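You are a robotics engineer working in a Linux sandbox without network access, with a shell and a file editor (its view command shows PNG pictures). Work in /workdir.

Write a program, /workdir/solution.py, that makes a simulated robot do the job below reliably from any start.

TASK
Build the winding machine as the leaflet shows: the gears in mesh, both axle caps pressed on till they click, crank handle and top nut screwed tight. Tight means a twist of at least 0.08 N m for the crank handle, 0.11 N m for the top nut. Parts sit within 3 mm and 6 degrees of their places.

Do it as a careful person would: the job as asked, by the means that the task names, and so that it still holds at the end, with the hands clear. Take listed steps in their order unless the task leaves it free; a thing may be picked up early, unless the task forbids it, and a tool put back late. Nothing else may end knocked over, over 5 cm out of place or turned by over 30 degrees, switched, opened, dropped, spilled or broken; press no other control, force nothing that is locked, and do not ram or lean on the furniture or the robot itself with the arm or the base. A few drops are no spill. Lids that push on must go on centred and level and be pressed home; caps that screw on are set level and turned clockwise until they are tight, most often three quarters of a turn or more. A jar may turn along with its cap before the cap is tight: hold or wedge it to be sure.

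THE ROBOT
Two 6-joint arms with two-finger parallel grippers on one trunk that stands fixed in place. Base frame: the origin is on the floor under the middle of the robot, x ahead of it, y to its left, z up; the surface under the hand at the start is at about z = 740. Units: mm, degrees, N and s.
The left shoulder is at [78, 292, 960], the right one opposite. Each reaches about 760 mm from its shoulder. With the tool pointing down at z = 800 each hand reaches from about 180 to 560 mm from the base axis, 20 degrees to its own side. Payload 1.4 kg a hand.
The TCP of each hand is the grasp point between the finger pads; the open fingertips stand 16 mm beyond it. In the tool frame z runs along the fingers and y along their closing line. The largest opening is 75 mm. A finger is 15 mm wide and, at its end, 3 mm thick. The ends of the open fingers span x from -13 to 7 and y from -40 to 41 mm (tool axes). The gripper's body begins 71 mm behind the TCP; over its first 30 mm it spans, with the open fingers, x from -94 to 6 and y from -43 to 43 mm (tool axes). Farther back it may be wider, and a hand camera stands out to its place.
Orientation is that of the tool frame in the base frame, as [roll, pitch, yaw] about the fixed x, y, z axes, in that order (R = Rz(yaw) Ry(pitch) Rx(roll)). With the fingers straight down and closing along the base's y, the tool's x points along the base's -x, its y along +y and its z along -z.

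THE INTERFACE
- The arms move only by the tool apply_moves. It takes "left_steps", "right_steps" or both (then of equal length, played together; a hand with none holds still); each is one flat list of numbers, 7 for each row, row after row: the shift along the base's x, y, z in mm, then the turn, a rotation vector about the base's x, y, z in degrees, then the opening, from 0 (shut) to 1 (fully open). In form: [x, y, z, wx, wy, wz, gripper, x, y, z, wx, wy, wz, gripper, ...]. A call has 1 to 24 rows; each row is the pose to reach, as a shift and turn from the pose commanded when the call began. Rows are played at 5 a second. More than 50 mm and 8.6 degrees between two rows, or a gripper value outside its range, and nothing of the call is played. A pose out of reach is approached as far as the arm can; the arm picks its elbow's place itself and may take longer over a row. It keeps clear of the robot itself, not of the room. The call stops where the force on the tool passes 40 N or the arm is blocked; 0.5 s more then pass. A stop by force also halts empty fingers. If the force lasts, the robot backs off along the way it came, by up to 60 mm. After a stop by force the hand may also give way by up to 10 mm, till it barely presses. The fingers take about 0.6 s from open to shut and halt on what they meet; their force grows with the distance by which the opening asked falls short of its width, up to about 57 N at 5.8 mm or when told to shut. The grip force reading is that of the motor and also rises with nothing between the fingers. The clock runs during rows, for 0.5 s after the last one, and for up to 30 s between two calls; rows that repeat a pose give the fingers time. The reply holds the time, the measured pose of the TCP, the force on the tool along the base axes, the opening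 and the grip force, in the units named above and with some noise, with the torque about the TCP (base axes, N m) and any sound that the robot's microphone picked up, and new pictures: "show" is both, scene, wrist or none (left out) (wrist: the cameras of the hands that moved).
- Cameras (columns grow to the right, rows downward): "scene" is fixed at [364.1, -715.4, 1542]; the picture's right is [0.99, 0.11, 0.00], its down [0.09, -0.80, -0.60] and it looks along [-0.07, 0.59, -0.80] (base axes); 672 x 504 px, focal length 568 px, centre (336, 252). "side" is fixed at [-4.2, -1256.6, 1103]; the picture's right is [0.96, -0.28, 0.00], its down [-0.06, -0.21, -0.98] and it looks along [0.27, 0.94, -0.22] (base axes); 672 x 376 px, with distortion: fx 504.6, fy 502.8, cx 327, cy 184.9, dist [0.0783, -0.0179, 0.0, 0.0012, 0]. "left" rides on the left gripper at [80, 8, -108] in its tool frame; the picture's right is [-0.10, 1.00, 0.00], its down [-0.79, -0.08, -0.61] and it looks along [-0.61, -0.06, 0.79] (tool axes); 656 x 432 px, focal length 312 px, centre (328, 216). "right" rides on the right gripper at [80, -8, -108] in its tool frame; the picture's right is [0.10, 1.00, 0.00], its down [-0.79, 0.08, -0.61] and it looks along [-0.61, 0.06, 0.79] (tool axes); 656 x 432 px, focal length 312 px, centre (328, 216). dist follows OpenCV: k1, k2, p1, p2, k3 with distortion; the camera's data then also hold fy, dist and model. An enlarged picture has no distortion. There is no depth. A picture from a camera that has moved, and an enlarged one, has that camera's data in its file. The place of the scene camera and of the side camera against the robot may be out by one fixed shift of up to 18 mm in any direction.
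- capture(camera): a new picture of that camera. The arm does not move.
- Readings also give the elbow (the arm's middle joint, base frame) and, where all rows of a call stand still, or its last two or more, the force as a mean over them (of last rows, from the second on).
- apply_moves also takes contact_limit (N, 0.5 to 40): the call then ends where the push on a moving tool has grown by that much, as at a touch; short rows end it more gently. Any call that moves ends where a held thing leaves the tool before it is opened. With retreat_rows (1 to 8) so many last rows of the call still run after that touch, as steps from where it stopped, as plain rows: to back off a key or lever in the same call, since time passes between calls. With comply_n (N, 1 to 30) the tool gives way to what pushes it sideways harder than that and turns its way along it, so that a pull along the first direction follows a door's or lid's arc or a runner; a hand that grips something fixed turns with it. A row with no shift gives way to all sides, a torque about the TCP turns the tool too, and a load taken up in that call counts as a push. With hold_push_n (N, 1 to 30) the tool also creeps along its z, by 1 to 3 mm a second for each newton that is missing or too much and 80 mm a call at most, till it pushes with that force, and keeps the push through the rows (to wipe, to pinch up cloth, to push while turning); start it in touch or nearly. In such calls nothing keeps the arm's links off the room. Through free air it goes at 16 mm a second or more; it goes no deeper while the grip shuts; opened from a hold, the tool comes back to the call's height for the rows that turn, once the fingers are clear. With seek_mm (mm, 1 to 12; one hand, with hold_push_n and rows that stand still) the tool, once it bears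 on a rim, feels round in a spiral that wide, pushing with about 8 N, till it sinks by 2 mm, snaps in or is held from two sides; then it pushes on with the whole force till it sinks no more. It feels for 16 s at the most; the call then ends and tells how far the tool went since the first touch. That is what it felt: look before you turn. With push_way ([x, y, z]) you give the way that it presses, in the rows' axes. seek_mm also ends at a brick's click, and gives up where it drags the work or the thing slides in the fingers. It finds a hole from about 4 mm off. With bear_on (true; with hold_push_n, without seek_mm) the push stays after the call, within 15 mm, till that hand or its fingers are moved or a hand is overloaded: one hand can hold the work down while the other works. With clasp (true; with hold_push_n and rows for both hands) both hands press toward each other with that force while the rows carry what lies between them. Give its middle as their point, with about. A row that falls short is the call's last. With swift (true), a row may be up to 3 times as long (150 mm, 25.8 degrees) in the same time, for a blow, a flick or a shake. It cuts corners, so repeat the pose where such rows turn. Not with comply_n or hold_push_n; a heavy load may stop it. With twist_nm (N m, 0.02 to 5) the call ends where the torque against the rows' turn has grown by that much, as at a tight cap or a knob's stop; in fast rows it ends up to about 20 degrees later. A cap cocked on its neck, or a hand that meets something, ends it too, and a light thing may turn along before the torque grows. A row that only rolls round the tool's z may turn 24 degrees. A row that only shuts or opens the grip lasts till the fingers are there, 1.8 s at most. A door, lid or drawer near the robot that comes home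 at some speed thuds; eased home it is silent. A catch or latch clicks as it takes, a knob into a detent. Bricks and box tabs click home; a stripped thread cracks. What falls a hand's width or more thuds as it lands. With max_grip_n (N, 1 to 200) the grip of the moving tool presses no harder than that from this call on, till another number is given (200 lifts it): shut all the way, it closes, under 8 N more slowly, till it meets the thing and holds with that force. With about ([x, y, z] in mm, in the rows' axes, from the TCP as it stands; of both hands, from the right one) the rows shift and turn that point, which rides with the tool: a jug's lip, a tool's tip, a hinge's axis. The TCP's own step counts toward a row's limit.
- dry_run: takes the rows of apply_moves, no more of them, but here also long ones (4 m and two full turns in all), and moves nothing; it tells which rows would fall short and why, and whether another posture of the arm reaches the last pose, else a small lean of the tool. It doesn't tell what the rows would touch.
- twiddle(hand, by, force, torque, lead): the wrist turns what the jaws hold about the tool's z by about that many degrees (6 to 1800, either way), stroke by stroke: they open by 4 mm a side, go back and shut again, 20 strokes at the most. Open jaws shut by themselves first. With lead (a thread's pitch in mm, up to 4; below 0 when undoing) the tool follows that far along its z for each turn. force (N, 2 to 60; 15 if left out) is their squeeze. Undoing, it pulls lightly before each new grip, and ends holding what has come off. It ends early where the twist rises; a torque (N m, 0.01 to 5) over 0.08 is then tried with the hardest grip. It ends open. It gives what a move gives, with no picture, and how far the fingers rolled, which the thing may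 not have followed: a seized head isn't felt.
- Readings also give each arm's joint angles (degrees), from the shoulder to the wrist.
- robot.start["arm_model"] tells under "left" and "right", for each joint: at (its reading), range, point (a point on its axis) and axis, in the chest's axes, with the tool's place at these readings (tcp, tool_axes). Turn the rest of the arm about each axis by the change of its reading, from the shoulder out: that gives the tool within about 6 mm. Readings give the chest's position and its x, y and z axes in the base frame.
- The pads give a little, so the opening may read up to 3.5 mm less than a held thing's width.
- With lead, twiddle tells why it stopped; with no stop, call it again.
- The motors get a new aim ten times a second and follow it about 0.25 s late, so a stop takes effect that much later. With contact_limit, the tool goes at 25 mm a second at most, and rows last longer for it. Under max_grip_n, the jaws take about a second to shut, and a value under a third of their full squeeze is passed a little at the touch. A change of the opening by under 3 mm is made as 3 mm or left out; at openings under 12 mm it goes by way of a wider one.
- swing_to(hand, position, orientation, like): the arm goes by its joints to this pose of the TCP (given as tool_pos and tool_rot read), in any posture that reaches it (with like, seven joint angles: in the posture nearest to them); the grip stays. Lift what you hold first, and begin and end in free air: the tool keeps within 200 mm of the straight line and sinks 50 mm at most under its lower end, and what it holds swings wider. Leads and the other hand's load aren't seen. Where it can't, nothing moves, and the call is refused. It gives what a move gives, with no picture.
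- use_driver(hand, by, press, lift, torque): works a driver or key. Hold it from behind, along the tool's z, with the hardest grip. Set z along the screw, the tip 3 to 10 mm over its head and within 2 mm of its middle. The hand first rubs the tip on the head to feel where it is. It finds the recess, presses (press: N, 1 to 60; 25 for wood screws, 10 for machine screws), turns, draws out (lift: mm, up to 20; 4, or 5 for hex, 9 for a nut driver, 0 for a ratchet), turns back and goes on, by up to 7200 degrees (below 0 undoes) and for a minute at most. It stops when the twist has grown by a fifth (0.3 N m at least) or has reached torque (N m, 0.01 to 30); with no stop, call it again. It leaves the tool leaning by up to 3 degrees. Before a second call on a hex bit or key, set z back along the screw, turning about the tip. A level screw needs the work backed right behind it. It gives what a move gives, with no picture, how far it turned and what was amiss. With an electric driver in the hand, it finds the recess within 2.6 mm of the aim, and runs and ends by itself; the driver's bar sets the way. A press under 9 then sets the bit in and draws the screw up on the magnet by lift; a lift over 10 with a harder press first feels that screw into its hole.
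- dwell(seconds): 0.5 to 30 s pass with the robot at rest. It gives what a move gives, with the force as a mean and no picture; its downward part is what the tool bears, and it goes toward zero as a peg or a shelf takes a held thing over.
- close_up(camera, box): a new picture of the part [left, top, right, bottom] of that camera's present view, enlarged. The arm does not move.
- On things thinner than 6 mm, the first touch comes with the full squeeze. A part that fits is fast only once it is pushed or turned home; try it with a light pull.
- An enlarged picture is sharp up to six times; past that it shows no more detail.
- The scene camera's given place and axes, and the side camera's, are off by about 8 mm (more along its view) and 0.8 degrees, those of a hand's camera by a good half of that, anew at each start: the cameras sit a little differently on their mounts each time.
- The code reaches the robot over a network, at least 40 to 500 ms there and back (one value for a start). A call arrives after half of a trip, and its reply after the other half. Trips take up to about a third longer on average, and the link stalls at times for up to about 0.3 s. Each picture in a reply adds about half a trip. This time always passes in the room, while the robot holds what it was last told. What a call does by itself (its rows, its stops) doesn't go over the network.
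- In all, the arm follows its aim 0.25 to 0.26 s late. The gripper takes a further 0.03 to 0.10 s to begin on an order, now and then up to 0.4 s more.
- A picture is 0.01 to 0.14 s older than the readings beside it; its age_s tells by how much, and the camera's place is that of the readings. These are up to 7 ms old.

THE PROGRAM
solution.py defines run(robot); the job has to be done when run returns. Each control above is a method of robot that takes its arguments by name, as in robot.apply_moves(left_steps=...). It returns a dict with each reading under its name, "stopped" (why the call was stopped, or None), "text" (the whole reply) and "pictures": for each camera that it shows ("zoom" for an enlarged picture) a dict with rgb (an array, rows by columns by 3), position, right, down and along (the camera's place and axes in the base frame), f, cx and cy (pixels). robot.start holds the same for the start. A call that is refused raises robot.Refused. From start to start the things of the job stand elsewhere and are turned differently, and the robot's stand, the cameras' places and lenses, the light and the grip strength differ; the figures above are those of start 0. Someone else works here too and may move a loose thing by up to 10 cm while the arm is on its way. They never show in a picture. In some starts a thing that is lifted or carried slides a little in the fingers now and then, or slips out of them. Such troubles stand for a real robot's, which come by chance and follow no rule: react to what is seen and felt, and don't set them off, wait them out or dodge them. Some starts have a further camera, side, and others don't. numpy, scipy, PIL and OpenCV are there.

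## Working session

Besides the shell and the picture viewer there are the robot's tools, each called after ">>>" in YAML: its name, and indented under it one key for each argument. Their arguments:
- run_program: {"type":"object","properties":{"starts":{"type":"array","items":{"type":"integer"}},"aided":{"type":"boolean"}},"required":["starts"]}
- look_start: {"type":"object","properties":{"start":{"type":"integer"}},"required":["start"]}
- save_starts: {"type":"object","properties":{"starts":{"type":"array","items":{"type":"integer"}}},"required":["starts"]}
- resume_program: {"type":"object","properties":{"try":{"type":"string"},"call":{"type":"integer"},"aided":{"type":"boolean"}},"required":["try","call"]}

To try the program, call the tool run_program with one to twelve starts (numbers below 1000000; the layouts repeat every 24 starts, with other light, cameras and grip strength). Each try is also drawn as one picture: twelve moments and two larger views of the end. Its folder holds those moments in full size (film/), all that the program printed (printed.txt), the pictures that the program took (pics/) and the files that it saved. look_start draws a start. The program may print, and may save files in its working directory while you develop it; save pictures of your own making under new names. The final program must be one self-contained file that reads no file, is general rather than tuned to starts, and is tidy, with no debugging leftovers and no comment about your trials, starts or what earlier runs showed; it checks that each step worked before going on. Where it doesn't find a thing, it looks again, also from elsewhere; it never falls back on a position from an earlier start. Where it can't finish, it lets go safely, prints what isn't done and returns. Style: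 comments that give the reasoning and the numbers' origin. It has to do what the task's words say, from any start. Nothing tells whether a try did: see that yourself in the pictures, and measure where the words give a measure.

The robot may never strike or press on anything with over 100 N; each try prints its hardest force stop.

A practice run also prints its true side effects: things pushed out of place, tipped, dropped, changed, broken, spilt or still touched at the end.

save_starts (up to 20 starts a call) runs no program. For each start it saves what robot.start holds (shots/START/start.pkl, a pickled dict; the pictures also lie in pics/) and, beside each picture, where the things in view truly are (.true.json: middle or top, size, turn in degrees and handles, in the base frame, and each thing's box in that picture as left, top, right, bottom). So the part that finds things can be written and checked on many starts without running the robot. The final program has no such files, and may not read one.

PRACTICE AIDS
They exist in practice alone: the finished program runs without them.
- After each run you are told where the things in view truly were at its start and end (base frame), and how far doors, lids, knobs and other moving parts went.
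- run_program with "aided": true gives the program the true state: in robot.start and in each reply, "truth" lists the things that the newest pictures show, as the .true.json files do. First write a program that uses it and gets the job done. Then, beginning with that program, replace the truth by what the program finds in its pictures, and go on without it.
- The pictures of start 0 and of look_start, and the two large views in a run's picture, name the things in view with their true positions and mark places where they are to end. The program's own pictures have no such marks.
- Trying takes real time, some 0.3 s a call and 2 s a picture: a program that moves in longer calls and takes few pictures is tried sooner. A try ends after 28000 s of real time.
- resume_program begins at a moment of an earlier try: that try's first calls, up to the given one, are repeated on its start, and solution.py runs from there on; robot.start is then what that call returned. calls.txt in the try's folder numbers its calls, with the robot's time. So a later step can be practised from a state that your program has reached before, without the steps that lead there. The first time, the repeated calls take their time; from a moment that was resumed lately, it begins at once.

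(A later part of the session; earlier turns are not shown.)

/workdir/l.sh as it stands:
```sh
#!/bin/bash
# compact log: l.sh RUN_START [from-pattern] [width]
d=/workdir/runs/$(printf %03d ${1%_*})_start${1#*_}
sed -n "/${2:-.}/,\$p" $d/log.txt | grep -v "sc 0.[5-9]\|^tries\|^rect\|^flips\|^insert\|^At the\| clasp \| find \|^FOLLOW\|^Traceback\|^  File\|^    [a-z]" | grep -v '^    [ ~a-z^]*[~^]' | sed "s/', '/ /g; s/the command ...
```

```bash
cd /workdir && cat src/i_find.py
```

```text
from h_hands import *

# ---------------------------------------------------------------- finding things by colour and outline

# Per part: its colour, the stretch of its axis that shows this colour, and the tilts at which it can rest.
# Small tilts are those on a board's edge; near 90 it lies on its side, at 180 on its head.
LOOKS = {LARGE: ("wood", 0, 22, (0,)), IDLER: ("wood", 0, 22, (0, 10, 180)), PLATE: ("wood", 0, 16, (0,)),
         SPINDLE: ("wood", 0, 68, (0, 12, 100)), CORE: ("wood", 0, 60, (0, 12, 94, 180)),
         HANDLE: ("wood", 7.9, 60, (0, 84, 96)), GUIDE: ("wood", 15.1, 89, (0, 90)),
         CAP: ("red", 0, 14, (0, 22, 90, 180)), NUT: ("brass", 0, 17, (0, 15, 90, 180))}
CELL = 4.0
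CHART = np.stack(np.meshgrid(np.arange(120, 900, CELL), np.arange(-700, 620, CELL), [TABLE + 8]), -1)[:, :, 0]


def hull(pixels):
    return cv2.convexHull(np.asarray(pixels, np.float32))[:, 0]


def centroid(polygon):
    m = cv2.moments(polygon)
    return np.array([m["m10"], m["m01"]]) / (m["m00"] + 1e-9)


def tints(pic):
    """Logarithms of red over green, green over blue, and brightness."""
    r, g, b = np.log(cv2.GaussianBlur(pic.rgb.astype(np.float32), (0, 0), 0.8) + 4).transpose(2, 0, 1)
    return np.dstack([r - g, g - b, (r + g + b) / 3])


class Overview:
    """A whole picture, sorted into colours. Light and camera tint everything alike, so colours are told by
    how they differ from the table, which is the bluest large thing in view."""

    def __init__(self, pic, camera, mount, fingers):
        self.pic, self.camera = pic, camera
        v, u = np.mgrid[4:pic.size[1]:8, 4:pic.size[0]:8]
        rays = np.dstack([(np.dstack([u, v]) - pic.centre) / pic.f, np.ones(u.shape)]).reshape(-1, 3)
        hidden = fingers.hides(apply(mount, 300 * rays), mount[:3, 3]).reshape(u.shape)
        self.clear = cv2.resize(cv2.dilate(np.uint8(hidden), np.ones((3, 3))), tuple(pic.size), interpolation=0) == 0
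        self.cells = apply(inv(camera), CHART)
        F = tints(pic)
        work = self.charted(self.clear) & (np.abs(CHART[..., :2] - [450, -40]) < [190, 520]).all(-1)
        table = self.charted(F)[work] if work.sum() > 200 else F[self.clear]
        table = table[table[:, 2] > np.median(table[:, 2]) - 0.6]
        red, yellow, bright = (F - np.median(table[table[:, 1] < np.percentile(table[:, 1], 10) + 0.08], 0)).transpose(2, 0, 1)
        # Typical (red, yellow): light wood 0.18, 0.31; dark 0.31, 0.32; brass 0.2, 0.66; caps 0.9, 0; boards -0.36, 0.21.
        self.masks = {"red": red - yellow > 0.42, "brass": (yellow > 0.46) & (yellow - red > 0.3) & (red > 0),
                      "green": red < -0.18, "white": (bright > 0.25) & (np.abs(red) < 0.12) & (yellow < 0.17)}
        self.masks["wood"] = (red > 0.06) & (yellow > 0.15) & ~self.masks["red"]
        self.dark = (red > 0.25) & (bright < -0.35)

    def charted(self, image):
        """What the picture shows at each of the chart's cells."""
        u = np.where(self.cells[..., 2:] > 30, self.pic.pixels(self.cells), -9).astype(np.float32)
        return cv2.remap(image.astype(np.float32), u[..., 0], u[..., 1], cv2.INTER_NEAREST).astype(image.dtype)

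    def outline(self, points):
        return hull(self.pic.pixels(apply(inv(self.camera), points)))

    def point(self, pixel, z):
        ray = self.camera[:3, :3] @ np.r_[(pixel - self.pic.centre) / self.pic.f, 1]
        return self.camera[:3, 3] + ray * (z - self.camera[2, 3]) / min(ray[2], -0.05)

    def blobs(self, colour, known):
        """Outlines of the patches of this colour that lie wholly in view and belong to no known thing."""
        mask = np.uint8(self.masks[colour] & self.clear)
        for thing in known:
            for solid in (s for s in thing.shape.solids if not s.hole):
                P = apply(thing.pose, np.vstack([p for p, _ in solid.edges(np.array([1e3, 0, 0]), 6)]))
                if apply(inv(self.camera), P)[:, 2].min() < 30:
                    continue
                covered = cv2.dilate(cv2.fillConvexPoly(0 * mask, np.int32(self.outline(P)), 1), np.ones((5, 5))) > 0
                if thing.shape in SLABS and solid is thing.shape.solids[0]:
                    covered &= (thing.shape is BASE and colour == "wood") & ~self.dark
                mask[covered] = 0
        mask = cv2.morphologyEx(mask, cv2.MORPH_OPEN, np.ones((3, 3)))
        rim = cv2.dilate(np.uint8(~self.clear), np.ones((3, 3)), borderValue=1) > 0
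        paper = cv2.dilate(np.uint8(self.masks["white"]), np.ones((7, 7))) > 0  # the leaflet shows parts too
        for contour in cv2.findContours(mask, cv2.RETR_LIST, cv2.CHAIN_APPROX_NONE)[0]:
            u = contour[:, 0]
            if cv2.contourArea(contour, True) < -15 and rim[u[:, 1], u[:, 0]].mean() < 0.1 and (
                    paper[u[:, 1], u[:, 0]].mean() < 0.6):
                yield hull(u + 0.6 * (u - u.mean(0)) / (np.linalg.norm(u - u.mean(0), axis=1)[:, None] + 1e-6))

    def guesses(self, blob, shape, scene):
        """For each way in which the part can rest, the pose that covers the blob best, with the overlap."""
        _, low, high, tilts = LOOKS[shape]
        body = shape.corners[(shape.corners[:, 2] >= low) & (shape.corners[:, 2] <= high)]
        middle, area = centroid(blob), cv2.contourArea(blob)
        spot = self.point(middle, TABLE + 15)
        if not 150 < spot[0] < 800 or abs(spot[1]) > 660 or np.linalg.norm(spot - self.camera[:3, 3]) > 540:
            return
        for tilt in tilts:
            tries = []
            for way in np.arange(0, 360, 360 if tilt % 180 == 0 else 15 if tilt > 45 else 60):
                T = pose(spot, rot([0, 0, way]) @ rot([0, tilt, 0]))
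                for _ in range(3):
                    P = apply(T, shape.corners)
                    T = raised(T, (scene.ground(P) - P[:, 2]).max())
                    z, outline = apply(T, body)[:, 2].mean(), self.outline(apply(T, body))
                    shift = middle - centroid(outline)
                    T = pose(self.point(middle, z) - self.point(middle - shift, z)) @ T
                shared = cv2.intersectConvexConvex(blob, np.float32(outline + shift))[0]
                tries.append((shared / (area + cv2.contourArea(outline) - shared), T))
                if tries[0][0] < 0.25:
                    break
            yield max(tries, key=lambda t: t[0])


class Chart:
    """The table from above, pieced together from overviews."""

    def __init__(self):
        self.seen, self.votes = 0, dict.fromkeys(("wood", "green", "white"), 0)

    def add(self, view):
        clear = view.charted(view.clear) * (300 / np.maximum(view.cells[..., 2], 300)) ** 4
        # Later pictures count more, since things may have been moved.
        self.seen = 0.5 * self.seen + clear
        for colour in self.votes:
            self.votes[colour] = 0.5 * self.votes[colour] + clear * (2 * view.charted(view.masks[colour]) - 1)

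    def rectangle(self, colour, size, yaws, where):
        """The pose, among the cells where, of the rectangle with most of this colour in it and least around it."""
        share, best = np.float32(self.votes[colour] / (self.seen + 1e-4)), (-1, None)
        n = int(np.hypot(*size) / 2 / CELL) + 7
        grid = np.stack(np.meshgrid(*[np.arange(-n, n + 1) * CELL] * 2, [0]), -1)[:, :, 0]
        for yaw in yaws:
            P = (grid @ rot([0, 0, yaw]))[..., :2]
            out = (np.abs(P) - np.divide(size, 2)).max(-1)
            # Of the leaflet only the foot is sought; behind that it goes on.
            inner, ring = out < 0, (out > 0) & (out < 20) & (P[..., 0] < (size[0] / 2 if colour == "white" else np.inf))
            kernel = np.float32(inner / inner.sum() - ring / ring.sum()) / 2
            score = np.where(where, cv2.filter2D(share, -1, kernel, borderType=cv2.BORDER_CONSTANT), -1)
            if score.max() > best[0]:
                best = score.max(), pose([*CHART.reshape(-1, 3)[score.argmax(), :2], TABLE], rot([0, 0, yaw]))
        return best


class Search(Hands):
    def __init__(self, robot):
        super().__init__(robot)
        self.probe = Thing(self.belief, "probe", CAP)

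    def overview(self, arm, x, y, distance=400, yaw=None):
        self.park(self.other(arm))
        if arm.gap < 70:
            arm.grip(75)
        # A second look at the same place comes from a slightly different side.
        yaw = (-25 * SIDE[arm.hand] if yaw is None else yaw) + self.random.uniform(-25, 25)
        if any(self.view(arm, np.array([x, y, TABLE]), mm, yaw, 0) for mm in (distance, 280)):
            return Overview(arm.picture(), arm.camera.pose, arm.camera.local, arm.fingers.shape)

    def find_slab(self, arm, slab, x, y):
        """Finds the base or a board near this place: its rectangle by colour, then its pose by edges."""
        colour, size, chart = "wood" if slab is self.base else "green", 2 * slab.shape.hi[:2], Chart()
        near = (np.linalg.norm(CHART[..., :2] - [x, y], axis=-1) < 230) & (CHART[..., 0] > 250)
        aim, yaw, slab.known = np.array([x, y]), None, False
        for shift in ((0, 0), (0, 0), (110, 0), (0, 0), (-80, 0), (0, 0), (0, 130), (0, -130), (0, 0)):
            view = self.overview(arm, *(aim + shift), yaw=yaw)
            if view is None:
                continue
            chart.add(view)
            score, T = chart.rectangle(colour, size, range(0, 180, 4), near)
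            print('rect', slab.name, score, T[:2, 3], heading(T[:, 0]))
            centred, aim = np.linalg.norm(T[:2, 3] - aim - shift) < 120, T[:2, 3] if score > 0.3 else aim
            if score > 0.4 and centred and self.fit_slab(arm, self.zoom(arm, apply(T, slab.shape.corners), 45), slab, T):
                return
            if score > 0.4 and slab is self.base:
                # Both its ends show best when it lies across the picture.
                yaw = wrap(heading(T[:, 1]) + 25 * SIDE[arm.hand], 180) - 25 * SIDE[arm.hand]
        raise Trouble(f"the {slab.name} is not to be seen")

    def fit_slab(self, arm, pic, slab, T):
        """The long sides alone fit either way round and anywhere along; what stands on the slab decides."""
        turn, tries = np.kron(np.eye(2), T[:3, :3]), []
        cov = turn @ spread((12, 10, 0.2), (0.05, 0.05, 4)) @ turn.T
        for along in (0, 25, -25, 50, -50)[:5 if slab is self.base else 1]:
            for way in (0, 180):
                slab.put(T @ spin(way) @ pose([along, 0, 0]), cov)
                found = self.match(arm, pic, slab)
                tries.append((found.score + self.fittings(arm, pic, slab, found.pose), found.score, found.pose))
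            if max(t[1] for t in tries) > 0.68:
                break
        print('flips', [(round(float(t[0] - t[1]), 2), round(float(t[1]), 2)) for t in tries])
        _, score, seen = max(tries, key=lambda t: t[0])
        T = arm.camera.pose @ seen
        slab.put(pose([*T[:2, 3], TABLE]) @ spin(twist(T)), cov / 4)
        slab.known = score > 0.55 and self.measure(arm, pic, slab)
        return slab.known

    def find_leaflet(self, chart):
        """The leaflet is 420 mm wide and leans back by 27 degrees; beside it there is 100 mm more room."""
        where = (CHART[..., 0] > self.base.pose[0, 3] + 100) & (np.abs(CHART[..., 1]) < 170)
        score, T = chart.rectangle("white", (50, 420), range(-6, 7, 3), where)
        print('leaflet', score, T[:2, 3], heading(T[:, 0]))
        self.leaflet = T @ pose([-25, 0, 0], rot([0, 27, 0]))

    def spot(self, arm, view):
        """Tells what each unexplained patch of a part's colour is, by its edges in an enlarged picture."""
        loose = [t for t in self.things.values() if t.shape in LOOKS and (t.parent is None or not t.known)]
        scene = self.scene()
        for colour in ("red", "brass", "wood"):
            for blob in list(view.blobs(colour, [t for t in self.things.values() if t.known])):
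                guesses = sorted(((overlap, shape, T) for shape in {t.shape for t in loose} if LOOKS[shape][0] == colour
                                  for overlap, T in view.guesses(blob, shape, scene)), key=lambda g: -g[0])[:6]
                guesses = [g for g in guesses if g[0] > max(0.55, guesses[0][0] - 0.2)]
                if all(t.known for t in loose if any(g[1] is t.shape for g in guesses)):
                    continue
                pic = self.zoom(arm, apply(guesses[0][2], guesses[0][1].corners), 10)
                score, overlap, shape, T, cov = self.identify(arm, pic, guesses)
                missing = [t for t in loose if t.shape is shape and not t.known]
                # The guide's few straight edges match many a shadow; more is asked of it.
                if missing and score > (0.62 if shape is GUIDE else 0.52) and overlap > 0.58 + 0.07 * (shape is GUIDE):
                    missing[0].put(T, cov)
                    self.measure(arm, pic, missing[0])
                    if shape is LARGE:
                        self.find_insert(arm, pic, missing[0])

    def identify(self, arm, pic, guesses):
        """The guess that explains most edges, covers the patch, and needn't sink into the table for it."""
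        tries = []
        for overlap, shape, T in guesses:
            turn = np.kron(np.eye(2), T[:3, :3])
            cov = spread((4, 4, 2.5), 0) + turn @ spread(0, (8, 8, max(shape.period / 3, 1))) @ turn.T
            self.probe.shape = shape
            self.probe.put(T, cov)
            found = self.match(arm, pic, self.probe)
            sunk = apply(T, shape.mid)[2] - apply(arm.camera.pose @ found.pose, shape.mid)[2]
            tries.append((found, overlap - (sunk / 18) ** 2, shape, T, cov))
        most = max(t[0].edges for t in tries) + 1
        print('tries', [(next(k for k, v in KIT.items() if v is t[2])[-6:], round(angle(t[3][:3, 2], UP)), round(t[0].score, 2), t[0].edges, round(t[1], 2)) for t in tries])
        found, *guess = max(tries, key=lambda t: (t[0].score - FOUND) * t[0].edges / most + t[1] / 2)
        return found.score, *guess

    def find_insert(self, arm, pic, gear):
        """The teeth tell the large gear's turn only up to a tooth; the bright brass tells the rest."""
        ring = np.array([[CRANK, 0, 10] + rot([0, 0, a]) @ [4.3, 0, 0] for a in range(0, 360, 20)])
        T, F = inv(arm.camera.pose) @ gear.pose, tints(pic)
        u = np.float32([pic.pixels(apply(T @ spin(yaw), ring)) for yaw in YAWS])
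        brass = np.median(cv2.remap(F[..., 1] - F[..., 0] + 0.3 * F[..., 2], u[..., 0], u[..., 1], cv2.INTER_LINEAR), 1)
        print('insert', np.sort(brass - np.median(brass))[-3:])
        gear.local = gear.local @ spin(YAWS[brass.argmax()])
        return brass.max() - np.median(brass) > 0.2

    def calibrate(self, arm):
        """Views of the base from several sides show how far the arm's readings are off."""
        self.park(self.other(arm))
        for yaw, lean in ((-30, 5), (10, 20), (-70, 5), (-40, 35)):
            if self.view(arm, apply(self.base.pose, [0, 0, 40]), 330, yaw * SIDE[arm.hand], lean):
                if not self.look(arm, self.base, SHOVED):
                    self.find_slab(arm, self.base, *self.base.pose[:2, 3])

    def survey(self):
        for arm in self.arms.values():
            arm.sync()
            arm.grip(75)
            self.measure(arm, arm.picture(), arm.fingers)
        self.find_slab(self.arms["right"], self.base, 420, -20)  # the middle of the table
        chart = Chart()
        for arm in self.arms["right"], self.arms["left"]:
            self.calibrate(arm)
            x, y = self.base.pose[:2, 3]
            self.find_slab(arm, self.things[arm.hand + " board"], x + 20, y / 2 + 320 * SIDE[arm.hand])
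        self.things["yarn guide"].put(self.things["left board"].pose @ HOLDER, spread((1.5, 1.5, 1), (1, 1, 3)))
        self.confirm(self.things["yarn guide"])
        for arm in self.arms.values():
            board = self.things[arm.hand + " board"].mid
            for dx, dy in ((-80, 0), (100, 40), (200, -240)):
                view = self.overview(arm, board[0] + dx, board[1] + dy * SIDE[arm.hand])
                if view:
                    chart.add(view)
                    self.spot(arm, view)
        self.find_leaflet(chart)
        for part in self.things.values():
            # A part that stays hidden is sought again when its turn comes.
            with contextlib.suppress(Trouble):
                if not part.known:
                    self.find(part)

    def nearer(self, y):
        return min((a for a in self.arms.values() if not a.held), key=lambda a: -y * SIDE[a.hand])

    def confirm(self, part):
        """Forgets where a loose part is, unless a close look shows it there."""
        arm, score = self.nearer(part.mid[1]), 0
        self.park(self.other(arm))
        if self.view(arm, part.mid, 280, -25 * SIDE[arm.hand], 0, [t for t in self.things.values() if t.known and t is not part]):
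            part.loosen(NUDGED / 4)
            pic = self.zoom(arm, apply(part.pose, part.shape.corners), 12)
            score = self.match(arm, pic, part).score
        part.known = score > 0.55 and self.measure(arm, pic, part)
        return part.known

    def find(self, part):
        """Looks for a part all over the table, first where it was last."""
        if part.known and self.confirm(part):
            return
        x, y = self.base.pose[:2, 3]
        spots = [(x + dx, y / 2 + dy, 400) for dx in (-110, 40, 190) for dy in (-450, -270, -90, 90, 270, 450)]
        last = part.mid[:2] if part.local[:3, 3].any() else np.array([x, y + (-330 if part.shape in (LARGE, IDLER, SPINDLE, CAP, HANDLE) else 330)])
        spots.sort(key=lambda s: np.linalg.norm(s[:2] - last))
        for x, y, distance in [(*last, 300)] + spots + [(x + 60, y + 70, 280) for x, y, _ in spots]:
            arm = self.nearer(y)
            view = self.overview(arm, x, y, distance)
            if view:
                self.spot(arm, view)
            if part.known:
                return
        raise Trouble(f"the {part.name} is not to be seen")
```

```bash
cd /workdir && cat src/j_carry.py src/l_run.py
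```

```text
from i_find import *

# ---------------------------------------------------------------- getting a part into the right grasp

LEANS = (0, 10, -10, 20, -15, 30, -20, 40, 25, 35, -30, -40, 45, 50, -50)
ABOVE_ALL = TABLE + 175  # the finished machine stands 158 mm high


class Seat:
    """Where a part goes, and what the hand needs there: room at these rises over it, and at the turns in
    window (steps of YAWS). turned(yaw) is the cost of seating the part at that yaw. A seat on a gear turns
    with that carrier."""

    def __init__(self, place, rises, turned=np.zeros_like, window=(0,), carrier=None):
        self.place, self.rises, self.turned, self.window, self.carrier = place, rises, turned, window, carrier

    def __call__(self):
        return self.place()


@functools.cache
def hand_skin(gap):
    """Points on the hand's surface: 2 mm apart near the fingertips, 10 mm farther back."""
    fine = np.mgrid[-45:9:2, -gap / 2 - 11:gap / 2 + 11:1.5, -20:17:2].reshape(3, -1).T
    coarse = np.mgrid[-100:110:10, -60:61:10, -200:-19:10].reshape(3, -1).T
    return np.vstack([P[(hand_distance(P, gap) < 0.3) & (hand_distance(P, gap) > -depth)]
                      for P, depth in ((fine, 1.2), (coarse, 10))])


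def backed(T, mm):
    return T @ pose([0, 0, -mm])


def levelled(shape, T):
    """A round part's own yaw is free: it is chosen so that one of YAWS closes the fingers level."""
    return T if shape.period or angle(T[:3, 2], UP) < 3 else T @ spin(heading(T[2, :3]))


class Carry(Search):
    wary = False  # set once a step has gone wrong

    def plan(self, part, seat, where):
        """Cost, arm, grasp and width for taking the part from this pose so that the same grasp can seat it."""
        scene, best, limit = self.scene(part), None, np.inf
        turns = seat.turned(wrap(YAWS[None] - YAWS[:, None]))
        for lean in LEANS:
            for rank, grip in enumerate(GRIPS[part.shape]):
                for arm in self.arms.values():
                    take = grasp_options(scene, arm, part.shape, where, grip, lean, (0, 15, 35))
                    put = grasp_options(scene, arm, part.shape, seat(), grip, lean, seat.rises)
                    fixed = turns + (lean / 22) ** 2 + 2 * rank
                    limit, n = cheapest(
                        fixed + take.rough[:, None] + 1.5 * put.bound(seat.window),
                        lambda n: fixed.flat[n] + take.cost(n // 36) + 1.5 * put.worst(n % 36, seat.window), limit)
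                    if n is not None:
                        best = arm, inv(where) @ take.Ts[n // 36], grip[1]
        return limit, best

    def pickups(self, arm, part, where, grips, skews=(0,)):
        """Those of these (grasps, width) with which the arm can lift the part from there: cost, grasp, width.
        Fingers that close at a skew turn a lying part until it is square to them."""
        scene, found = self.scene(part), []
        for (G, width), skew in itertools.product(grips, skews):
            Ts, gap = where @ G @ pose(PAD), opening(G[0] @ pose(R=rot([skew, 0, 0])), width)
            Ts[:, :3, :3] = rot([0, 0, skew]) @ Ts[:, :3, :3]
            Ts = scene.lifted(Ts[(Ts[:, 2, 2] < -0.3) & (askew(Ts) < 3)] @ pose(-PAD), gap)
            options = Options(scene, arm, Ts, gap, (0, 15, 35), 2 * askew(Ts) + 8 * (1 + Ts[:, 2, 2]) + (skew / 15) ** 2)
            found += [(options.cost(i), inv(where) @ Ts[i], width) for i in np.argsort(options.rough)[:40]]
        return sorted((f for f in found if np.isfinite(f[0])), key=lambda f: f[0])

    def any_grasp(self, part):
        """The easiest way to pick the part up in order to put it elsewhere: arm, grasp and width."""
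        shape, tilt, found = part.shape, angle(part.pose[:3, 2], UP), []
        for arm in self.arms.values():
            pickups = functools.partial(self.pickups, arm, part, part.pose)
            if tilt < 45:
                ways = pickups([(G[fits], grip[1]) for grip in GRIPS[shape] for lean in LEANS
                                for G, fits in [grasps(shape, grip, lean)] if fits.any()])
            else:
                ways = pickups(side_grips(shape), (0, 20, -20, 35, -35) if tilt < 135 else (0,))
                ways += pickups([lengthwise(shape)] * (shape in (HANDLE, CORE, CAP, NUT)))
            found += [(cost, arm, G, width) for cost, G, width in ways]
        return min(found, key=lambda f: f[0], default=(0,))[1:]

    def relay(self, part, seat, where):
        """Cost, arm, grasp and width for taking the part so that the other hand can take it over and seat it."""
        best, limit = None, np.inf
        for arm in self.arms.values():
            ways, tried = self.pickups(arm, part, where, side_grips(part.shape)), []
            offers = ways and list(self.receptions(self.other(arm), part, seat))
            for cost, G, width in ways:
                # Grasps that differ only by a turn about a round part's axis pass it on alike.
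                kind = G[2].round(1).tolist() + [round(heading(G[:3, 1])) % 180] * bool(part.shape.period)
                if offers and cost < limit and kind not in tried:
                    tried.append(kind)
                    cost += self.meeting(arm, inv(G), width - 2.5, offers)[0]
                    if cost < limit:
                        limit, best = cost, (arm, G, width)
        return limit, best

    def receptions(self, arm, part, seat):
        """The grasps with which this arm could seat the part, with their costs and widths."""
        scene, turns = self.scene(part), seat.turned(wrap(YAWS[None] - YAWS[:, None]))
        for rank, grip in enumerate(GRIPS[part.shape]):
            for lean in LEANS[:10]:
                put = grasp_options(scene, arm, part.shape, seat(), grip, lean, seat.rises)
                costs = (turns + [put.worst(j, seat.window) for j in range(36)]).min(1) + (lean / 22) ** 2 + 2 * rank
                for G, fits, cost in zip(*grasps(part.shape, grip, lean), costs):
                    if fits and np.isfinite(cost):
                        yield cost, G, grip[1]

    def midair(self, arm):
        """Tool poses of all kinds in the free space between the two arms."""
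        Ts = np.tile(np.eye(4), (20000, 1, 1))
        Ts[:, :3, :3] = Rotation.random(len(Ts), random_state=0).as_matrix()
        Ts[:, :3, 3] = np.random.default_rng(0).uniform([300, -120, ABOVE_ALL + 10], [460, 120, ABOVE_ALL + 130], (len(Ts), 3))
        return Ts[(leeway(arm.solve(Ts)) > 12) & (Ts[:, 1, 2] * SIDE[arm.hand] < 0.1)]

    def meeting(self, giver, local, gap, offers):
        """Cost, the giver's pose, and the other hand's grasp and width for passing on a part held like this."""
        taker, scene = self.other(giver), self.scene()
        skin, ranked = apply(inv(local), hand_skin(round(gap) + 2)), []
        for cost, G, width in offers:
            P = apply(inv(G), skin)
            room = min(hand_distance(P, width).min(), hand_distance(P + [0, 0, 15], width + OPEN).min())
            if room > 0.5:
                ranked.append((cost + (max(6 - room, 0) / 1.2) ** 2, G, width))
        Ts, best, limit = self.midair(giver), None, np.inf
        gives = Options(scene, giver, Ts, 75, (-30,))
        for cost, G, width in sorted(ranked, key=lambda r: r[0])[:24]:
            near, far = (Options(scene, taker, backed(Ts @ local @ G, mm), 75, (-30,)) for mm in (0, 100))

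            def total(i):
                # Of the skeletons, the forearms and wrists must keep apart; the hands were tested above.
                a, b = (skeleton(arm.hand, arm.solve(T)) for arm, T in ((giver, Ts[i]), (taker, near.Ts[i])))
                room = min(np.linalg.norm(p[:8, None] - q, axis=2).min() for p, q in ((a, b), (b, a)))
                return cost + gives.cost(i) + near.cost(i) + far.cost(i) if room > 125 else np.inf

            limit, i = cheapest(cost + gives.rough + near.rough + far.rough, total, limit)
            if i is not None:
                best = Ts[i], G, width
        return limit, best

    def hand_over(self, giver, T, G, width):
        part, taker = giver.held, self.other(giver)
        self.go(giver, T)
        self.see(giver, part, SLID)
        taker.grip(width + OPEN + 6)
        self.go(taker, backed(part.pose @ G, 100))
        for mm in (40, 16, 0, 0):
            if mm or np.linalg.norm(gap6(part.pose @ G, taker.pose, PAD)[:3]) > 1.2:
                taker.line(backed(part.pose @ G, mm), 5 + mm / 3, PAD)
                self.see(taker, part, SLID)
        self.clasp(taker, part, width)
        giver.grip(giver.gap + OPEN + 6)
        giver.held = None
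        giver.line(backed(giver.pose, 25), 8, free=False)
        taker.line(backed(taker.pose, 70), 20)
        self.see(taker, part, SLID)
        self.park(giver)

    def resting(self, arm):
        """Tool poses that put the held part on a free, level spot toward the middle, the best first;
        upright if it can stand and the grasp allows."""
        part, scene = arm.held, self.scene()
        spots = np.mgrid[-160:121:20, -440:441:20, 0:1].reshape(3, -1).T + self.base.pose[:3, 3]
        ring = np.array([rot([0, 0, a])[:, 0] for a in range(0, 360, 30)])
        ground = scene.ground(spots[:, None] + ring * (part.shape.radius + 8))
        spots[:, 2] = ground[:, 0]
        room = np.linalg.norm(spots[:, None, :2] - scene.points[::4, :2], axis=2).min(1) - part.shape.radius
        reach = np.hypot(spots[:, 0] - 60, np.abs(spots[:, 1]) + 300)
        costs = (np.maximum(reach - 420, 0) / 50) ** 2 + (np.maximum(60 - room, 0) / 15) ** 2
        costs += (np.maximum(330 - spots[:, 0], 0) / 30) ** 2
        costs[(np.ptp(ground, axis=1) > 0) | (ground[:, 0] > TABLE + 10) | (room < 15)] = np.inf
        chosen, axis, level = [], part.local[:3, 2], tool([0, 0, 0])[:3, :3]
        for i in np.argsort(costs)[:300]:
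            if len(chosen) < 16 and np.linalg.norm(spots[chosen] - spots[i], axis=1).min(initial=99) > 45:
                chosen.append(i)
        across = unit(UP - axis * axis[2])
        # A handle that is held by its top is put on its tip, at a slant, and topples from there.
        downs = [-axis] * (part.shape is not HANDLE) + [across] * (part.shape in HOLDS)
        for down in downs + [axis] * (part.shape is not HANDLE) + [unit(across - axis * k) for k in (0.6, 1, 2)]:
            R = tip_onto(level @ down, -UP) @ level
            P = apply(pose(R=R) @ part.local, part.shape.corners)
            rest = pose(-np.r_[P.mean(0)[:2], P[:, 2].min()], R)
            Ts = np.array([pose(spots[i]) @ spin(yaw) @ rest for i in chosen for yaw in YAWS[::3]])
            options = Options(scene, arm, Ts, min(arm.gap + OPEN, 75), (0, 40), np.repeat(costs[chosen], 12))
            found = sorted((options.cost(i), i) for i in np.argsort(options.rough)[:40])
            if np.isfinite(found[0][0]):
                return [Ts[i] for cost, i in found if np.isfinite(cost)]
        raise Trouble(f"there is no free spot for the {part.name}")

    def set_down(self, arm, seat):
        """Puts the held part down where it will be easiest to take it on to its seat."""
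        part, costs, spots = arm.held, [], self.resting(arm)
        for T in spots[:24]:
            where = levelled(part.shape, T @ part.local)
            upright = angle(where[:3, 2], UP) < 45
            costs.append((self.plan if upright else self.relay)(part, seat, where)[0])
            if min(costs) < 10 + len(costs):
                break
        T = spots[np.argmin(costs)]
        print('spots', np.round(costs, 1), T[:3, 3])
        self.go(arm, raised(T, 40))
        self.see(arm, part, SLID)
        T = min(self.resting(arm), key=lambda S: np.linalg.norm(gap6(S, T)))
        self.go(arm, raised(T, 25))
        arm.line(arm.dipped(T, -5, PAD), about=PAD)
        arm.dip(gap6(arm.pose, T, PAD)[2] + 1.5, PAD)
        self.let_go(arm, None)
        arm.rise(60)

    def obtain(self, part, seat):
        """Gets the part into a grasp that can seat it. One that lies or stands on its head is passed from
        hand to hand; one that no single grasp serves is first moved to an easier spot."""
        for _ in range(6):
            if part.parent is None:
                self.find(part)
                part.local = levelled(part.shape, part.local)
            direct = self.plan(part, seat, part.pose)[1]
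            relay = not direct and angle(part.pose[:3, 2], UP) > 45 and self.relay(part, seat, part.pose)[1]
            plan = direct or relay or self.any_grasp(part)
            if not plan:
                raise Trouble(f"no hand can take the {part.name}")
            arm = plan[0]
            if not self.take(arm, part, *plan[1:]):
                continue
            if direct:
                return arm
            meeting = relay and self.meeting(arm, part.local, arm.gap, self.receptions(self.other(arm), part, seat))[1]
            if meeting:
                self.hand_over(arm, *meeting)
                return self.other(arm)
            self.set_down(arm, seat)
        raise Trouble(f"no grasp suits the {part.name}")

    def bring(self, arm, seat, height):
        """Takes the held part to this height over its seat, checking from above that the base is still there."""
        for _ in range(3):
            Ts = np.array([seat() @ spin(yaw) @ inv(arm.held.local) for yaw in YAWS])
            T = Options(self.scene(), arm, Ts, arm.gap + OPEN, seat.rises).best(seat.window, seat.turned(wrap(YAWS)))[1]
            if T is None:
                break
            heights = [z for z in np.arange(height, ABOVE_ALL - seat()[2, 3], 10) if leeway(arm.solve(raised(T, z))) > 8]
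            self.go(arm, raised(T, max(heights, default=height)))
            self.see(arm, arm.held, SLID)
            # A camera that leans far sees little of the base, and mistakes distance for a sideways shift.
            if seat.carrier or self.wary or arm.held.shape is GUIDE or angle(T[:3, 2], -UP) > 28:
                self.watch(arm, apply(seat(), [0, 0, height - 20]), seat.carrier or self.base)
            eye = self.other(arm) if self.other(arm).watching else arm
            if self.look(eye, self.base, SHOVED):
                if heights:
                    self.go(arm, raised(self.fitted(arm, seat(), 0, T), height))
                return T
            self.find_slab(self.other(arm), self.base, *self.base.pose[:2, 3])
            self.park(self.other(arm))
        raise Trouble(f"the {arm.held.name} can't be brought to its place in this grasp")
from k_job import *

# ---------------------------------------------------------------- the whole job, and what to do when a step fails


class Job(Steps):
    def __init__(self, robot):
        super().__init__(robot)
        self.fast, self.turned = set(), collections.Counter()
        spindle, idler, large = (self.things[name + " gear"] for name in ("spindle", "idler", "large"))
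        screwing = dict(window=(0, -2, -4))
        # In the leaflet's order: part, seat, how it is put there, and how it is made fast.
        self.steps = [
            ("spindle gear", Seat(self.on_base(TALL_X, WASHER), (5, 40, 80, 145)), self.put_spindle, None),
            ("idler gear", self.meshing(IDLER, IDLER_X, spindle), self.put_gear, None),
            ("large gear", self.meshing(LARGE, LARGE_X, idler), self.put_gear, None),
            ("first cap", Seat(self.on_base(IDLER_X, DECK + 24.5), (0, 15, 35)), self.put_cap, self.fasten_cap),
            ("second cap", Seat(self.on_base(LARGE_X, DECK + 24.5), (0, 15, 35)), self.put_cap, self.fasten_cap),
            ("yarn plate", Seat(self.on_spindle(40.3), (6, 40, 105), quarters, carrier=spindle), self.put_plate, None),
            ("winding core", Seat(self.on_spindle(56.3), (0, 40, 88), window=(-5, -2, 0, 2, 5), carrier=spindle), self.put_core, None),
            ("top nut", Seat(self.on_base(TALL_X, DECK + 118), (5, 20, 40), **screwing), self.put_nut, self.tighten_nut),
            ("crank handle", Seat(lambda: pose(apply(large.pose, [CRANK, 0, 2]), self.base.pose[:3, :3]), (4, 20, 40),
                                  carrier=large, **screwing), self.put_handle, self.tighten_handle),
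            ("yarn guide", Seat(self.on_base(SOCKET_X, DECK - 15), (7, 20, 35),
                                lambda yaw: np.where(yaw % 180, np.inf, 0)), self.put_guide, None)]

    def holder(self):
        return next((arm for arm in self.arms.values() if arm.held), None)

    def lift_off(self, arm, seat):
        """A held part that is fast or jammed on its axle is left there, a loose one lifted off."""
        try:
            if self.engaged(arm.held) <= 0 or self.lifts(arm):
                return arm.rise(self.engaged(arm.held) + 30)
        except Stopped:
            if self.engaged(arm.held) <= 0:
                raise
        self.leave(arm, seat, self.engaged(arm.held) + 30)

    def free_hands(self, seat):
        """Gets both hands out of whatever they touch."""
        for arm in self.arms.values():
            part, arm.watching = arm.held, None
            arm.sync()
            if part and part.parent is not arm:
                arm.held = None
            elif part and arm.gap < 8:
                part.hand_to(None, spread(0, 0))
                arm.held, part.known = None, False
        for arm in sorted(self.arms.values(), key=lambda a: a.held is not None):
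            if arm.held:
                self.lift_off(arm, seat)
                continue
            arm.grip(min(max(arm.gap, 30) + OPEN, 75))
            if arm.pose[2, 2] > -0.5:
                arm.line(backed(arm.pose, 12), 6, free=False)
            arm.rise(np.clip(ABOVE_ALL - arm.pose[2, 3], 10, 80))

    def recover(self, part, seat, regrip):
        self.free_hands(seat)
        holder = self.holder()
        if holder and not any(self.look(holder, part, doubt) for doubt in (SLID, 9 * SLID)):
            regrip = True
        arm = self.other(holder) if holder else self.arms["left" if self.base.mid[1] > 0 else "right"]
        self.find_slab(arm, self.base, *self.base.pose[:2, 3])
        if holder:
            self.park(arm)
            if regrip:
                self.set_down(holder, seat)
        elif part.parent is self.base or not part.known:
            last = part.pose
            if not self.at_seat(arm, part, seat):
                part.put(last, spread(1, 1))
                part.known = False
                self.fast.discard(part)

    def at_seat(self, arm, part, seat):
        """Looks whether a part that has left the hand is on its axle; the handle, anywhere round the large gear."""
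        gear, point = self.things["large gear"], apply(seat(), [0, 0, max(seat.rises) / 2])
        past = [t for t in self.things.values() if t.parent is self.base and t is not part]
        for eye in arm, self.other(arm):
            self.park(self.other(eye))
            if not self.view(eye, point, 300, -40 * SIDE[eye.hand], 25, past) or not self.look(eye, self.base, SHOVED):
                continue
            if part.shape is HANDLE:
                places = [gear.pose @ spin(yaw) @ pose([CRANK, 0, 4]) for yaw in range(0, 360, 6)]
            else:
                places = [raised(seat(), z) for z in range(0, max(seat.rises) - 10, 4)]
            pic, score = self.pick(eye, part, places, spread(1.5, (1.5, 1.5, max(part.shape.period / 3, 1))))
            if score > 0.52 and self.measure(eye, pic, part):
                if part.shape is HANDLE:
                    gear.local = gear.local @ spin(heading(self.offset(part, gear.pose)))
                self.height(eye, part, seat, heading((inv(seat()) @ part.pose)[:3, 0]), self.offset(part, seat())[2])
                return True
        return False

    def prepare(self):
        for _ in range(3):
            try:
                return self.survey()
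            except (Trouble, self.robot.Refused) as trouble:
                print(f"While looking round: {trouble}.")
                self.free_hands(None)
        raise Trouble("the table could not be surveyed")

    def build(self, name, seat, put, fasten):
        part = self.things[name]

        def placed():
            return part.parent is self.base and (fasten or self.offset(part, seat())[2] < HOME)

        for attempt in range(6):
            try:
                self.wary = attempt > 0
                if attempt:
                    self.recover(part, seat, attempt % 2 == 0)
                if seat.carrier and not placed() and not self.holder():
                    self.see_gear(seat.carrier)
                if not placed():
                    put(self.holder() or self.obtain(part, seat), seat)
                if fasten and part not in self.fast:
                    fasten(part, seat)
                if placed() and (not fasten or part in self.fast):
                    return
                print(f"The {name} is not home yet.")
            except (Trouble, self.robot.Refused) as trouble:
                print(f"At the {name}: {trouble}.")
        raise Trouble(f"the {name} could not be fitted")

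    def retire(self, seat):
        """Leaves both hands empty and clear. With a seat, the step there was broken off."""
        if seat:
            with contextlib.suppress(Trouble, self.robot.Refused):
                self.free_hands(seat)
        for arm in self.arms.values():
            for _ in range(3):
                with contextlib.suppress(Trouble, self.robot.Refused):
                    if arm.held:
                        self.set_down(arm, seat)
                    self.park(arm)
                    break


def run(robot):
    job = Job(robot)
    left = list(job.steps)
    try:
        job.prepare()
        while left:
            job.build(*left[0])
            left.pop(0)
    except (Trouble, robot.Refused) as trouble:
        print(f"Giving up, since {trouble}. Not done: {', '.join(step[0] for step in left)}.")
    job.retire(left[0][1] if left else None)
    if not left:
        print("The winding machine is built.")
```

```bash
cd /workdir && cat src/k_job.py
```

```text
from j_carry import *

# ---------------------------------------------------------------- the leaflet's steps

TEETH = {SPINDLE: 12, IDLER: 16, LARGE: 36}
WASHER = DECK + 2  # the gears rest on washers
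HOME = 2.0  # a part seen no higher than this over its seat is home; the task allows 3 mm
TURNED = spread((2, 2, 1), 0.2)  # how far a stroke may shift what it turns


def quarters(yaw):
    return np.where(yaw % 90, np.inf, 0)


class Steps(Carry):
    def on_base(self, x, z):
        return lambda: self.base.pose @ pose([x, 0, z])

    def on_spindle(self, z):
        return lambda: self.things["spindle gear"].pose @ pose([0, 0, z])

    def meshing(self, shape, x, mate):
        """The seat that is turned so that a tooth faces a gap of the mate, which lies toward -x."""
        def place():
            yaw = heading((inv(self.base.pose) @ mate.pose)[:3, 0])
            return self.on_base(x, WASHER)() @ spin(180 - (TEETH[mate.shape] * yaw + 180) / TEETH[shape])

        def awkward(yaw):
            """The crank's insert should end up well away from the spindle and within a hand's easy reach."""
            turn = np.radians(yaw)[..., None]
            P = apply(place(), CRANK * (np.cos(turn) * [1, 0, 0] + np.sin(turn) * [0, 1, 0]))
            stack = np.linalg.norm(P - self.on_base(TALL_X, WASHER)()[:3, 3], axis=-1)
            reach = np.hypot(P[..., 0] - 60, np.abs(P[..., 1]) - 300)
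            return sum((np.maximum(excess, 0) / 15) ** 2 for excess in (145 - stack, reach - 440, 320 - P[..., 0]))

        return Seat(place, (0, 20, 50), awkward if shape is LARGE else np.zeros_like, (-1, 0, 1))

    # -- parts that slide on; the heights are those of the openings over each seat

    def put_spindle(self, arm, seat):
        there = self.bring(arm, seat, 145)
        self.enter(arm, seat, 127.5, 6.5, near=there)
        self.ease(arm, seat, 118, guided=True)
        self.lower(arm, seat, 4)
        self.leave(arm, seat, 85)

    def put_gear(self, arm, seat):
        part, pitch = arm.held, 360 / TEETH[arm.held.shape]
        mate = self.things["idler gear" if part.shape is LARGE else "spindle gear"]
        self.bring(arm, seat, 52)
        self.check(arm, seat(), False)
        self.enter(arm, seat, 31.5, 6.5, pitch)
        self.ease(arm, seat, 22, guided=True)
        for miss in (0, 0.3, -0.3):
            def turned():
                return seat() @ spin(miss * pitch)

            self.lower(arm, turned, 13, pitch, pace=3)
            self.look(arm, mate, spread(0.1, (0.3, 0.3, 4)))
            arm.trim(raised(self.fitted(arm, turned(), pitch, guided=True), 12), part.local[:3, 3], 0.3, rolling=True)
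            if self.lower(arm, turned, 0, pitch, pace=3) < 6:
                break
        self.leave(arm, seat, 40)

    def put_plate(self, arm, seat):
        self.bring(arm, seat, 105)
        self.check(arm, seat(), False)
        self.enter(arm, seat, 27.4, 7, 90)
        self.lower(arm, seat, 5, 90, pace=4)
        self.leave(arm, seat, 85)

    def show_underside(self, arm):
        """Brings both hands where the other one's camera faces the held part's foot, 225 mm away."""
        part, other, scene = arm.held, self.other(arm), self.scene()
        ray, eye = other.mount[:3, :3] @ OVER_FINGERS, other.mount[:3, 3]
        facing = pose(R=tip_onto(ray, UP)) @ pose(-eye - 225 * ray)
        views = np.array([spin(side) @ pose(R=rot([tilt, 0, 0])) @ spin(roll) @ facing
                          for tilt in (10, 25) for side in YAWS[::6] for roll in YAWS[::3]])
        Ts = pose([0, 50 * SIDE[arm.hand], 30]) @ self.midair(arm)[:500]
        shows = Options(scene, arm, Ts, 75, (-30,), 3 * (1 + Ts[:, 2, 2]))
        looks = Options(scene, other, ((Ts @ part.local)[:, None] @ views).reshape(-1, 4, 4), 75, (-30,))

        def cost(n):
            i = n // len(views)
            room = apart(arm, arm.solve(Ts[i]), other, other.solve(looks.Ts[n]))
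            return shows.cost(i) + looks.cost(n) if room > 5 else np.inf

        n = cheapest(np.repeat(shows.rough, len(views)) + looks.rough, cost)[1]
        if n is None:
            raise Trouble(f"the underside of the {part.name} can't be shown in this grasp")
        self.go(arm, Ts[n // len(views)])
        self.see(arm, part, SLID)
        self.go(other, looks.Ts[n])

    def read_recess(self, arm):
        """The core is round outside; how its square recess is turned shows only from below."""
        part, other = arm.held, self.other(arm)
        self.show_underside(arm)
        pic, local, tries = self.zoom(other, apply(part.pose, CORE.corners), 15), part.local, []
        for yaw in range(0, 90, 10):
            part.put(local @ spin(yaw), spread(0.5, 4), arm)
            tries.append((self.match(other, pic, part).score, part.local))
        print('recess', np.round([t[0] for t in tries], 2))
        score, part.local = max(tries, key=lambda t: t[0])
        if score < min(t[0] for t in tries) + 0.05 or not self.measure(other, pic, part):
            raise Trouble("the core's recess is not to be seen")
        self.park(other)

    def put_core(self, arm, seat):
        self.read_recess(arm)
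        self.bring(arm, Seat(seat, seat.rises, quarters, carrier=seat.carrier), 88)
        self.check(arm, seat(), False)
        self.enter(arm, seat, 71.2, 12, 90)
        self.enter(arm, seat, 11.4, 6, 90, guided=True)
        self.lower(arm, seat, 0, 90, pace=3)
        self.leave(arm, seat, 45)

    def put_guide(self, arm, seat):
        self.bring(arm, seat, 35)
        self.check(arm, seat(), False)
        self.enter(arm, seat, 15, 7, 180)
        # Where the hand reaches across the spindle, it lets the guide slide the rest of the way.
        if self.scene().distance(self.fitted(arm, seat(), 180), arm.gap + OPEN) > 3:
            self.lower(arm, seat, -1, 180, pace=3)
        self.leave(arm, seat, 50)

    # -- caps

    def hover(self, arm, seat, height):
        arm.line(raised(self.fitted(arm, seat()), height), about=PAD)
        self.check(arm, seat(), False)

    def snap(self, arm, point):
        """Presses ever harder, short of the robot's 40 N stop, until a click is heard."""
        q = arm.q
        with contextlib.suppress(Stopped):
            for newtons in (10, 18, 24, 31):
                if not arm.clicked:
                    arm.push(q, point, newtons)
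                    print('push', newtons, arm.reply[arm.hand + '_force'], arm.clicked)
        arm.sync(q)

    def put_cap(self, arm, seat):
        part = arm.held
        arm.clicked = self.other(arm).clicked = False
        self.bring(arm, seat, 35)
        self.hover(arm, seat, 18)
        self.ease(arm, seat, 8.5, seek=True)
        arm.dip(self.offset(part, seat())[2] + 1, part.local[:3, 3])
        arm.grip(0)
        # A leaning hand would need its weak wrist for the push.
        if not arm.clicked and angle(arm.pose[:3, 2], -UP) < 28:
            self.snap(arm, part.local[:3, 3])
        self.leave(arm, seat, 35)

    def press_cap(self, part, seat):
        """A cap that has not clicked in the fingers is pressed home with their shut tips."""
        tip, scene, found = np.array([1.0, 0, 15]), self.scene(part), []
        Ts = np.array([tool(apply(part.pose, [0, 0, 13.6]), yaw, lean) @ pose(-tip) for yaw in YAWS for lean in (0, 12, 24)])
        for arm in self.arms.values():
            found.append((*Options(scene, arm, Ts, 0, (-3, 35), np.tile([0, 1, 3], 36)).best(), arm))
        _, T, arm = min(found, key=lambda f: f[0])
        if T is None:
            raise Trouble(f"no hand has room to press the {part.name}")
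        T = inv(part.pose) @ T
        self.park(self.other(arm))
        self.go(arm, raised(part.pose @ T, 35))
        self.see_base(arm, part.mid)
        arm.grip(0)
        arm.line(arm.dipped(part.pose @ T, -4, tip), 7, tip)
        arm.trim(part.pose @ T, tip, 0.7)
        arm.dip(gap6(arm.pose, part.pose @ T, tip)[2] + 1.5, tip)
        self.snap(arm, tip)
        arm.rise(35)
        arm.grip(45)
        self.height(arm, part, seat, 0, 8)

    def fasten_cap(self, part, seat):
        if not any(arm.clicked for arm in self.arms.values()):
            self.press_cap(part, seat)
        if any(arm.clicked for arm in self.arms.values()) and self.offset(part, seat())[2] < HOME:
            self.fast.add(part)

    # -- threads

    def lifts(self, arm):
        """A light pull: tells whether the held part comes up with it. A free hand rises by over half of the
        7 mm asked, a caught one by up to a third; in between, a second pull decides."""
        low = arm.pose[2, 3]
        for caught, free in ((1.8, 5), (6, 6)):
            arm.line(raised(arm.pose, 7), 3, free=False)
            print('rose', arm.pose[2, 3] - low)
            if arm.pose[2, 3] - low > free:
                return True
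            if arm.pose[2, 3] - low < caught:
                break
        arm.line(raised(arm.pose, low - arm.pose[2, 3]), 3, free=False)
        return False

    def start_thread(self, arm, seat, height):
        """Sets the held part on its thread and turns it until a light pull no longer lifts it."""
        part = arm.held
        for _ in range(4):
            self.hover(arm, seat, height + 9)
            self.ease(arm, seat, height)
            start = raised(self.fitted(arm, seat()), self.offset(part, seat())[2] - 3)
            arm.turn(seat(), inv(seat()) @ start, 0, -40, free=False, relax=False)
            if not self.lifts(arm):
                self.check(arm, seat())
                self.leave(arm, seat, 35)
                return
            arm.rise(10)
            arm.turn(seat(), inv(seat()) @ arm.pose, 0, 40)
        raise Trouble(f"the {part.name} does not take its thread")

    def put_nut(self, arm, seat):
        self.bring(arm, seat, 40)
        self.start_thread(arm, seat, 10.5)

    def see_gear(self, gear):
        """The gears may have turned since they were put on."""
        past = [self.things[name] for name in ("yarn plate", "winding core")] * (gear.shape is LARGE)
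        for arm in sorted(self.arms.values(), key=lambda a: -gear.mid[1] * SIDE[a.hand]):
            self.park(self.other(arm))
            if self.view(arm, gear.mid, 260, -30 * SIDE[arm.hand], 0, past):
                self.see(arm, self.base, SHOVED)
                gear.loosen(spread(0, (0, 0, gear.shape.period / 3)))
                pic = self.zoom(arm, apply(gear.pose, gear.shape.corners))
                if self.measure(arm, pic, gear) and (gear.shape is not LARGE or self.find_insert(arm, pic, gear)):
                    return
        raise Trouble(f"the turn of the {gear.name} is not to be seen")

    def put_handle(self, arm, seat):
        self.bring(arm, seat, 40)
        self.start_thread(arm, seat, 8)

    def surround(self, part):
        """Puts an open hand at the start of the best clockwise stroke that has room; gives arm, grasp and degrees."""
        part.local = pose(part.local[:3, 3])
        scene, grip, best = self.scene(part), GRIPS[part.shape][0], (0,)
        for lean in (0, 15, -15, 25, 35, -30):
            for arm in self.arms.values():
                options = grasp_options(scene, arm, part.shape, part.pose, grip, lean, (-6, 5, 35))
                for i, n in ((i, n) for i in range(36) for n in range(4, 17, 2)):
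                    worth = n * (1 - abs(lean) / 70)
                    if worth > best[0]:
                        worth /= 1 + options.worst(i, range(-n, 1)) / 12
                    if worth > best[0]:
                        best = worth, arm, inv(part.pose) @ options.Ts[i], 10 * n
        if not best[0]:
            raise Trouble(f"no hand has room to turn the {part.name}")
        _, arm, G, span = best
        print('stroke', arm.hand, span, angle(G[:3, 2], -UP))
        self.park(self.other(arm))
        arm.grip(grip[1] + OPEN + 6)
        self.go(arm, raised(part.pose @ G, 35))
        self.see_base(arm, part.mid)
        self.see(arm, part, 9 * TURNED)
        arm.line(raised(part.pose @ G, 12), about=PAD)
        self.see(arm, part, TURNED)
        arm.line(part.pose @ G, 5, PAD)
        return arm, G, span

    def tighten_nut(self, part, seat):
        """The nut runs 6.5 turns of 1 mm. Once it is home the pads slip on it, and squeezing with 35 N they
        slip at about 0.27 N m, over twice what is asked. So it is tight when further strokes don't lower it."""
        arm, G, span = self.surround(part)
        heights, back = [], int(np.ceil(400 / span))
        while self.turned[part] < 12 * 360:
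            part.loosen(spread((0, 0, 0.8), 0))
            self.base.loosen(spread((0.5, 0.5, 0), (0, 0, 0.3)))
            self.see(arm, part, TURNED)
            heights.append(self.offset(part, seat())[2])
            print('turned', self.turned[part], f'{heights[-1]:.2f}', arm.reply[arm.hand + '_wrist_torque'])
            if (self.turned[part] > 7.5 * 360 and heights[-1] < HOME and len(heights) > back
                    and heights[-1 - back] - heights[-1] < 0.5):
                self.fast.add(part)
                break
            axis = pose(part.pose[:3, 3], self.base.pose[:3, :3])
            arm.grip(0, 35)
            arm.turn(axis, G, 0, -span, free=False)
            self.turned[part] += span
            arm.grip(arm.gap + OPEN + 2)
            arm.turn(axis, G, -span, 0)
        arm.rise(35)

    def wind(self, arm, part, G, span):
        """One stroke on the handle; tells whether it was a whole one. The gear turns freely, so all the twist
        on the handle comes back as a sideways pull on the hand, with the crank as its lever. The wrist's bend
        shows that twist, less the 0.03 N m or more that its friction takes. The handle is tight at a shown
        0.1 N m, after 50 degrees at over 0.06 N m (the pads slip), when the hand is dragged by 20 mm (2.7 N),
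        or when the base slides, which takes over 3 N."""
        axle, axis = self.on_base(LARGE_X, DECK), pose(part.pose[:3, 3], self.base.pose[:3, :3])
        before, end, torque, loaded, halted = axle()[:3, 3], 0, 0.0, 0, False
        arm.grip(0, 40)
        while end < span and not halted:
            step = min(20 if torque < 0.035 else 10, span - end)
            try:
                arm.turn(axis, G, -end, -end - step, free=False, relax=False)
            except Stopped:
                halted = True
            end, self.turned[part] = end + step, self.turned[part] + step
            pads = apply(arm.pose, PAD)
            torque = np.cross(arm.pull(axis @ spin(-end) @ G, PAD), pads - axle()[:3, 3])[2] / 1000
            loaded = loaded + step if torque > 0.06 else 0
            if torque > 0.045:
                self.look(arm, self.base, SHOVED, self.base_around(pads))
            drag, slid = (pads - axis[:3, 3]) * [1, 1, 0], np.linalg.norm(axle()[:3, 3] - before)
            print('wind', self.turned[part], f'{torque:.3f} {np.linalg.norm(drag):.1f} {slid:.1f}', arm.reply[arm.hand + '_wrist_torque'][2])
            if torque > 0.1 or loaded >= 50 or slid > 7 or np.linalg.norm(drag) > 20:
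                halted = True
                if self.turned[part] > 2.5 * 360 and torque > 0.045:
                    self.fast.add(part)
        arm.send([arm.command(arm.q)])
        arm.grip(arm.gap + OPEN + 2)
        part.local = inv(self.base.pose) @ pose(drag) @ axis
        return not halted

    def tighten_handle(self, part, seat):
        """The handle runs about four turns. Where it has taken the gear along, the stroke is planned anew."""
        while part not in self.fast and self.turned[part] < 9 * 360:
            arm, G, span = self.surround(part)
            planned = part.mid
            while self.turned[part] < 9 * 360:
                part.loosen(spread(1, 0))
                self.see(arm, part, TURNED)
                if not self.wind(arm, part, G, span) or np.linalg.norm((part.mid - planned)[:2]) > 5:
                    break
                arm.turn(part.pose, G, -span, 0)
            arm.rise(45)
```

```bash
cd /workdir && cp -r src /tmp/src_046 && ./l.sh 46_14 "===== crank" 190 | head -60; ls runs/046_start14 | grep cp
```

```text
===== crank handle
 677 take right crank handle 60.0 -> 1.00
TROUBLE 677 there is no free spot for the crank handle ['build:120 obtain:234 set_down:195 resting:191']
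TROUBLE 689 the crank handle can't be brought to its place in this grasp ['build:120 put_handle:234 bring:257']
TROUBLE 699 there is no free spot for the crank handle ['build:116 recover:69 set_down:195 resting:191']
TROUBLE 710 the crank handle can't be brought to its place in this grasp ['build:120 put_handle:234 bring:257']
TROUBLE 720 there is no free spot for the crank handle ['build:116 recover:69 set_down:195 resting:191']
TROUBLE 731 the crank handle can't be brought to its place in this grasp ['build:120 put_handle:234 bring:257']
TROUBLE 731 the crank handle could not be fitted ['build:128']
a_math.Trouble: the crank handle could not be fitted
cp126.pkl
cp200.pkl
cp269.pkl
cp317.pkl
cp378.pkl
cp438.pkl
cp512.pkl
cp657.pkl
cp76.pkl
```

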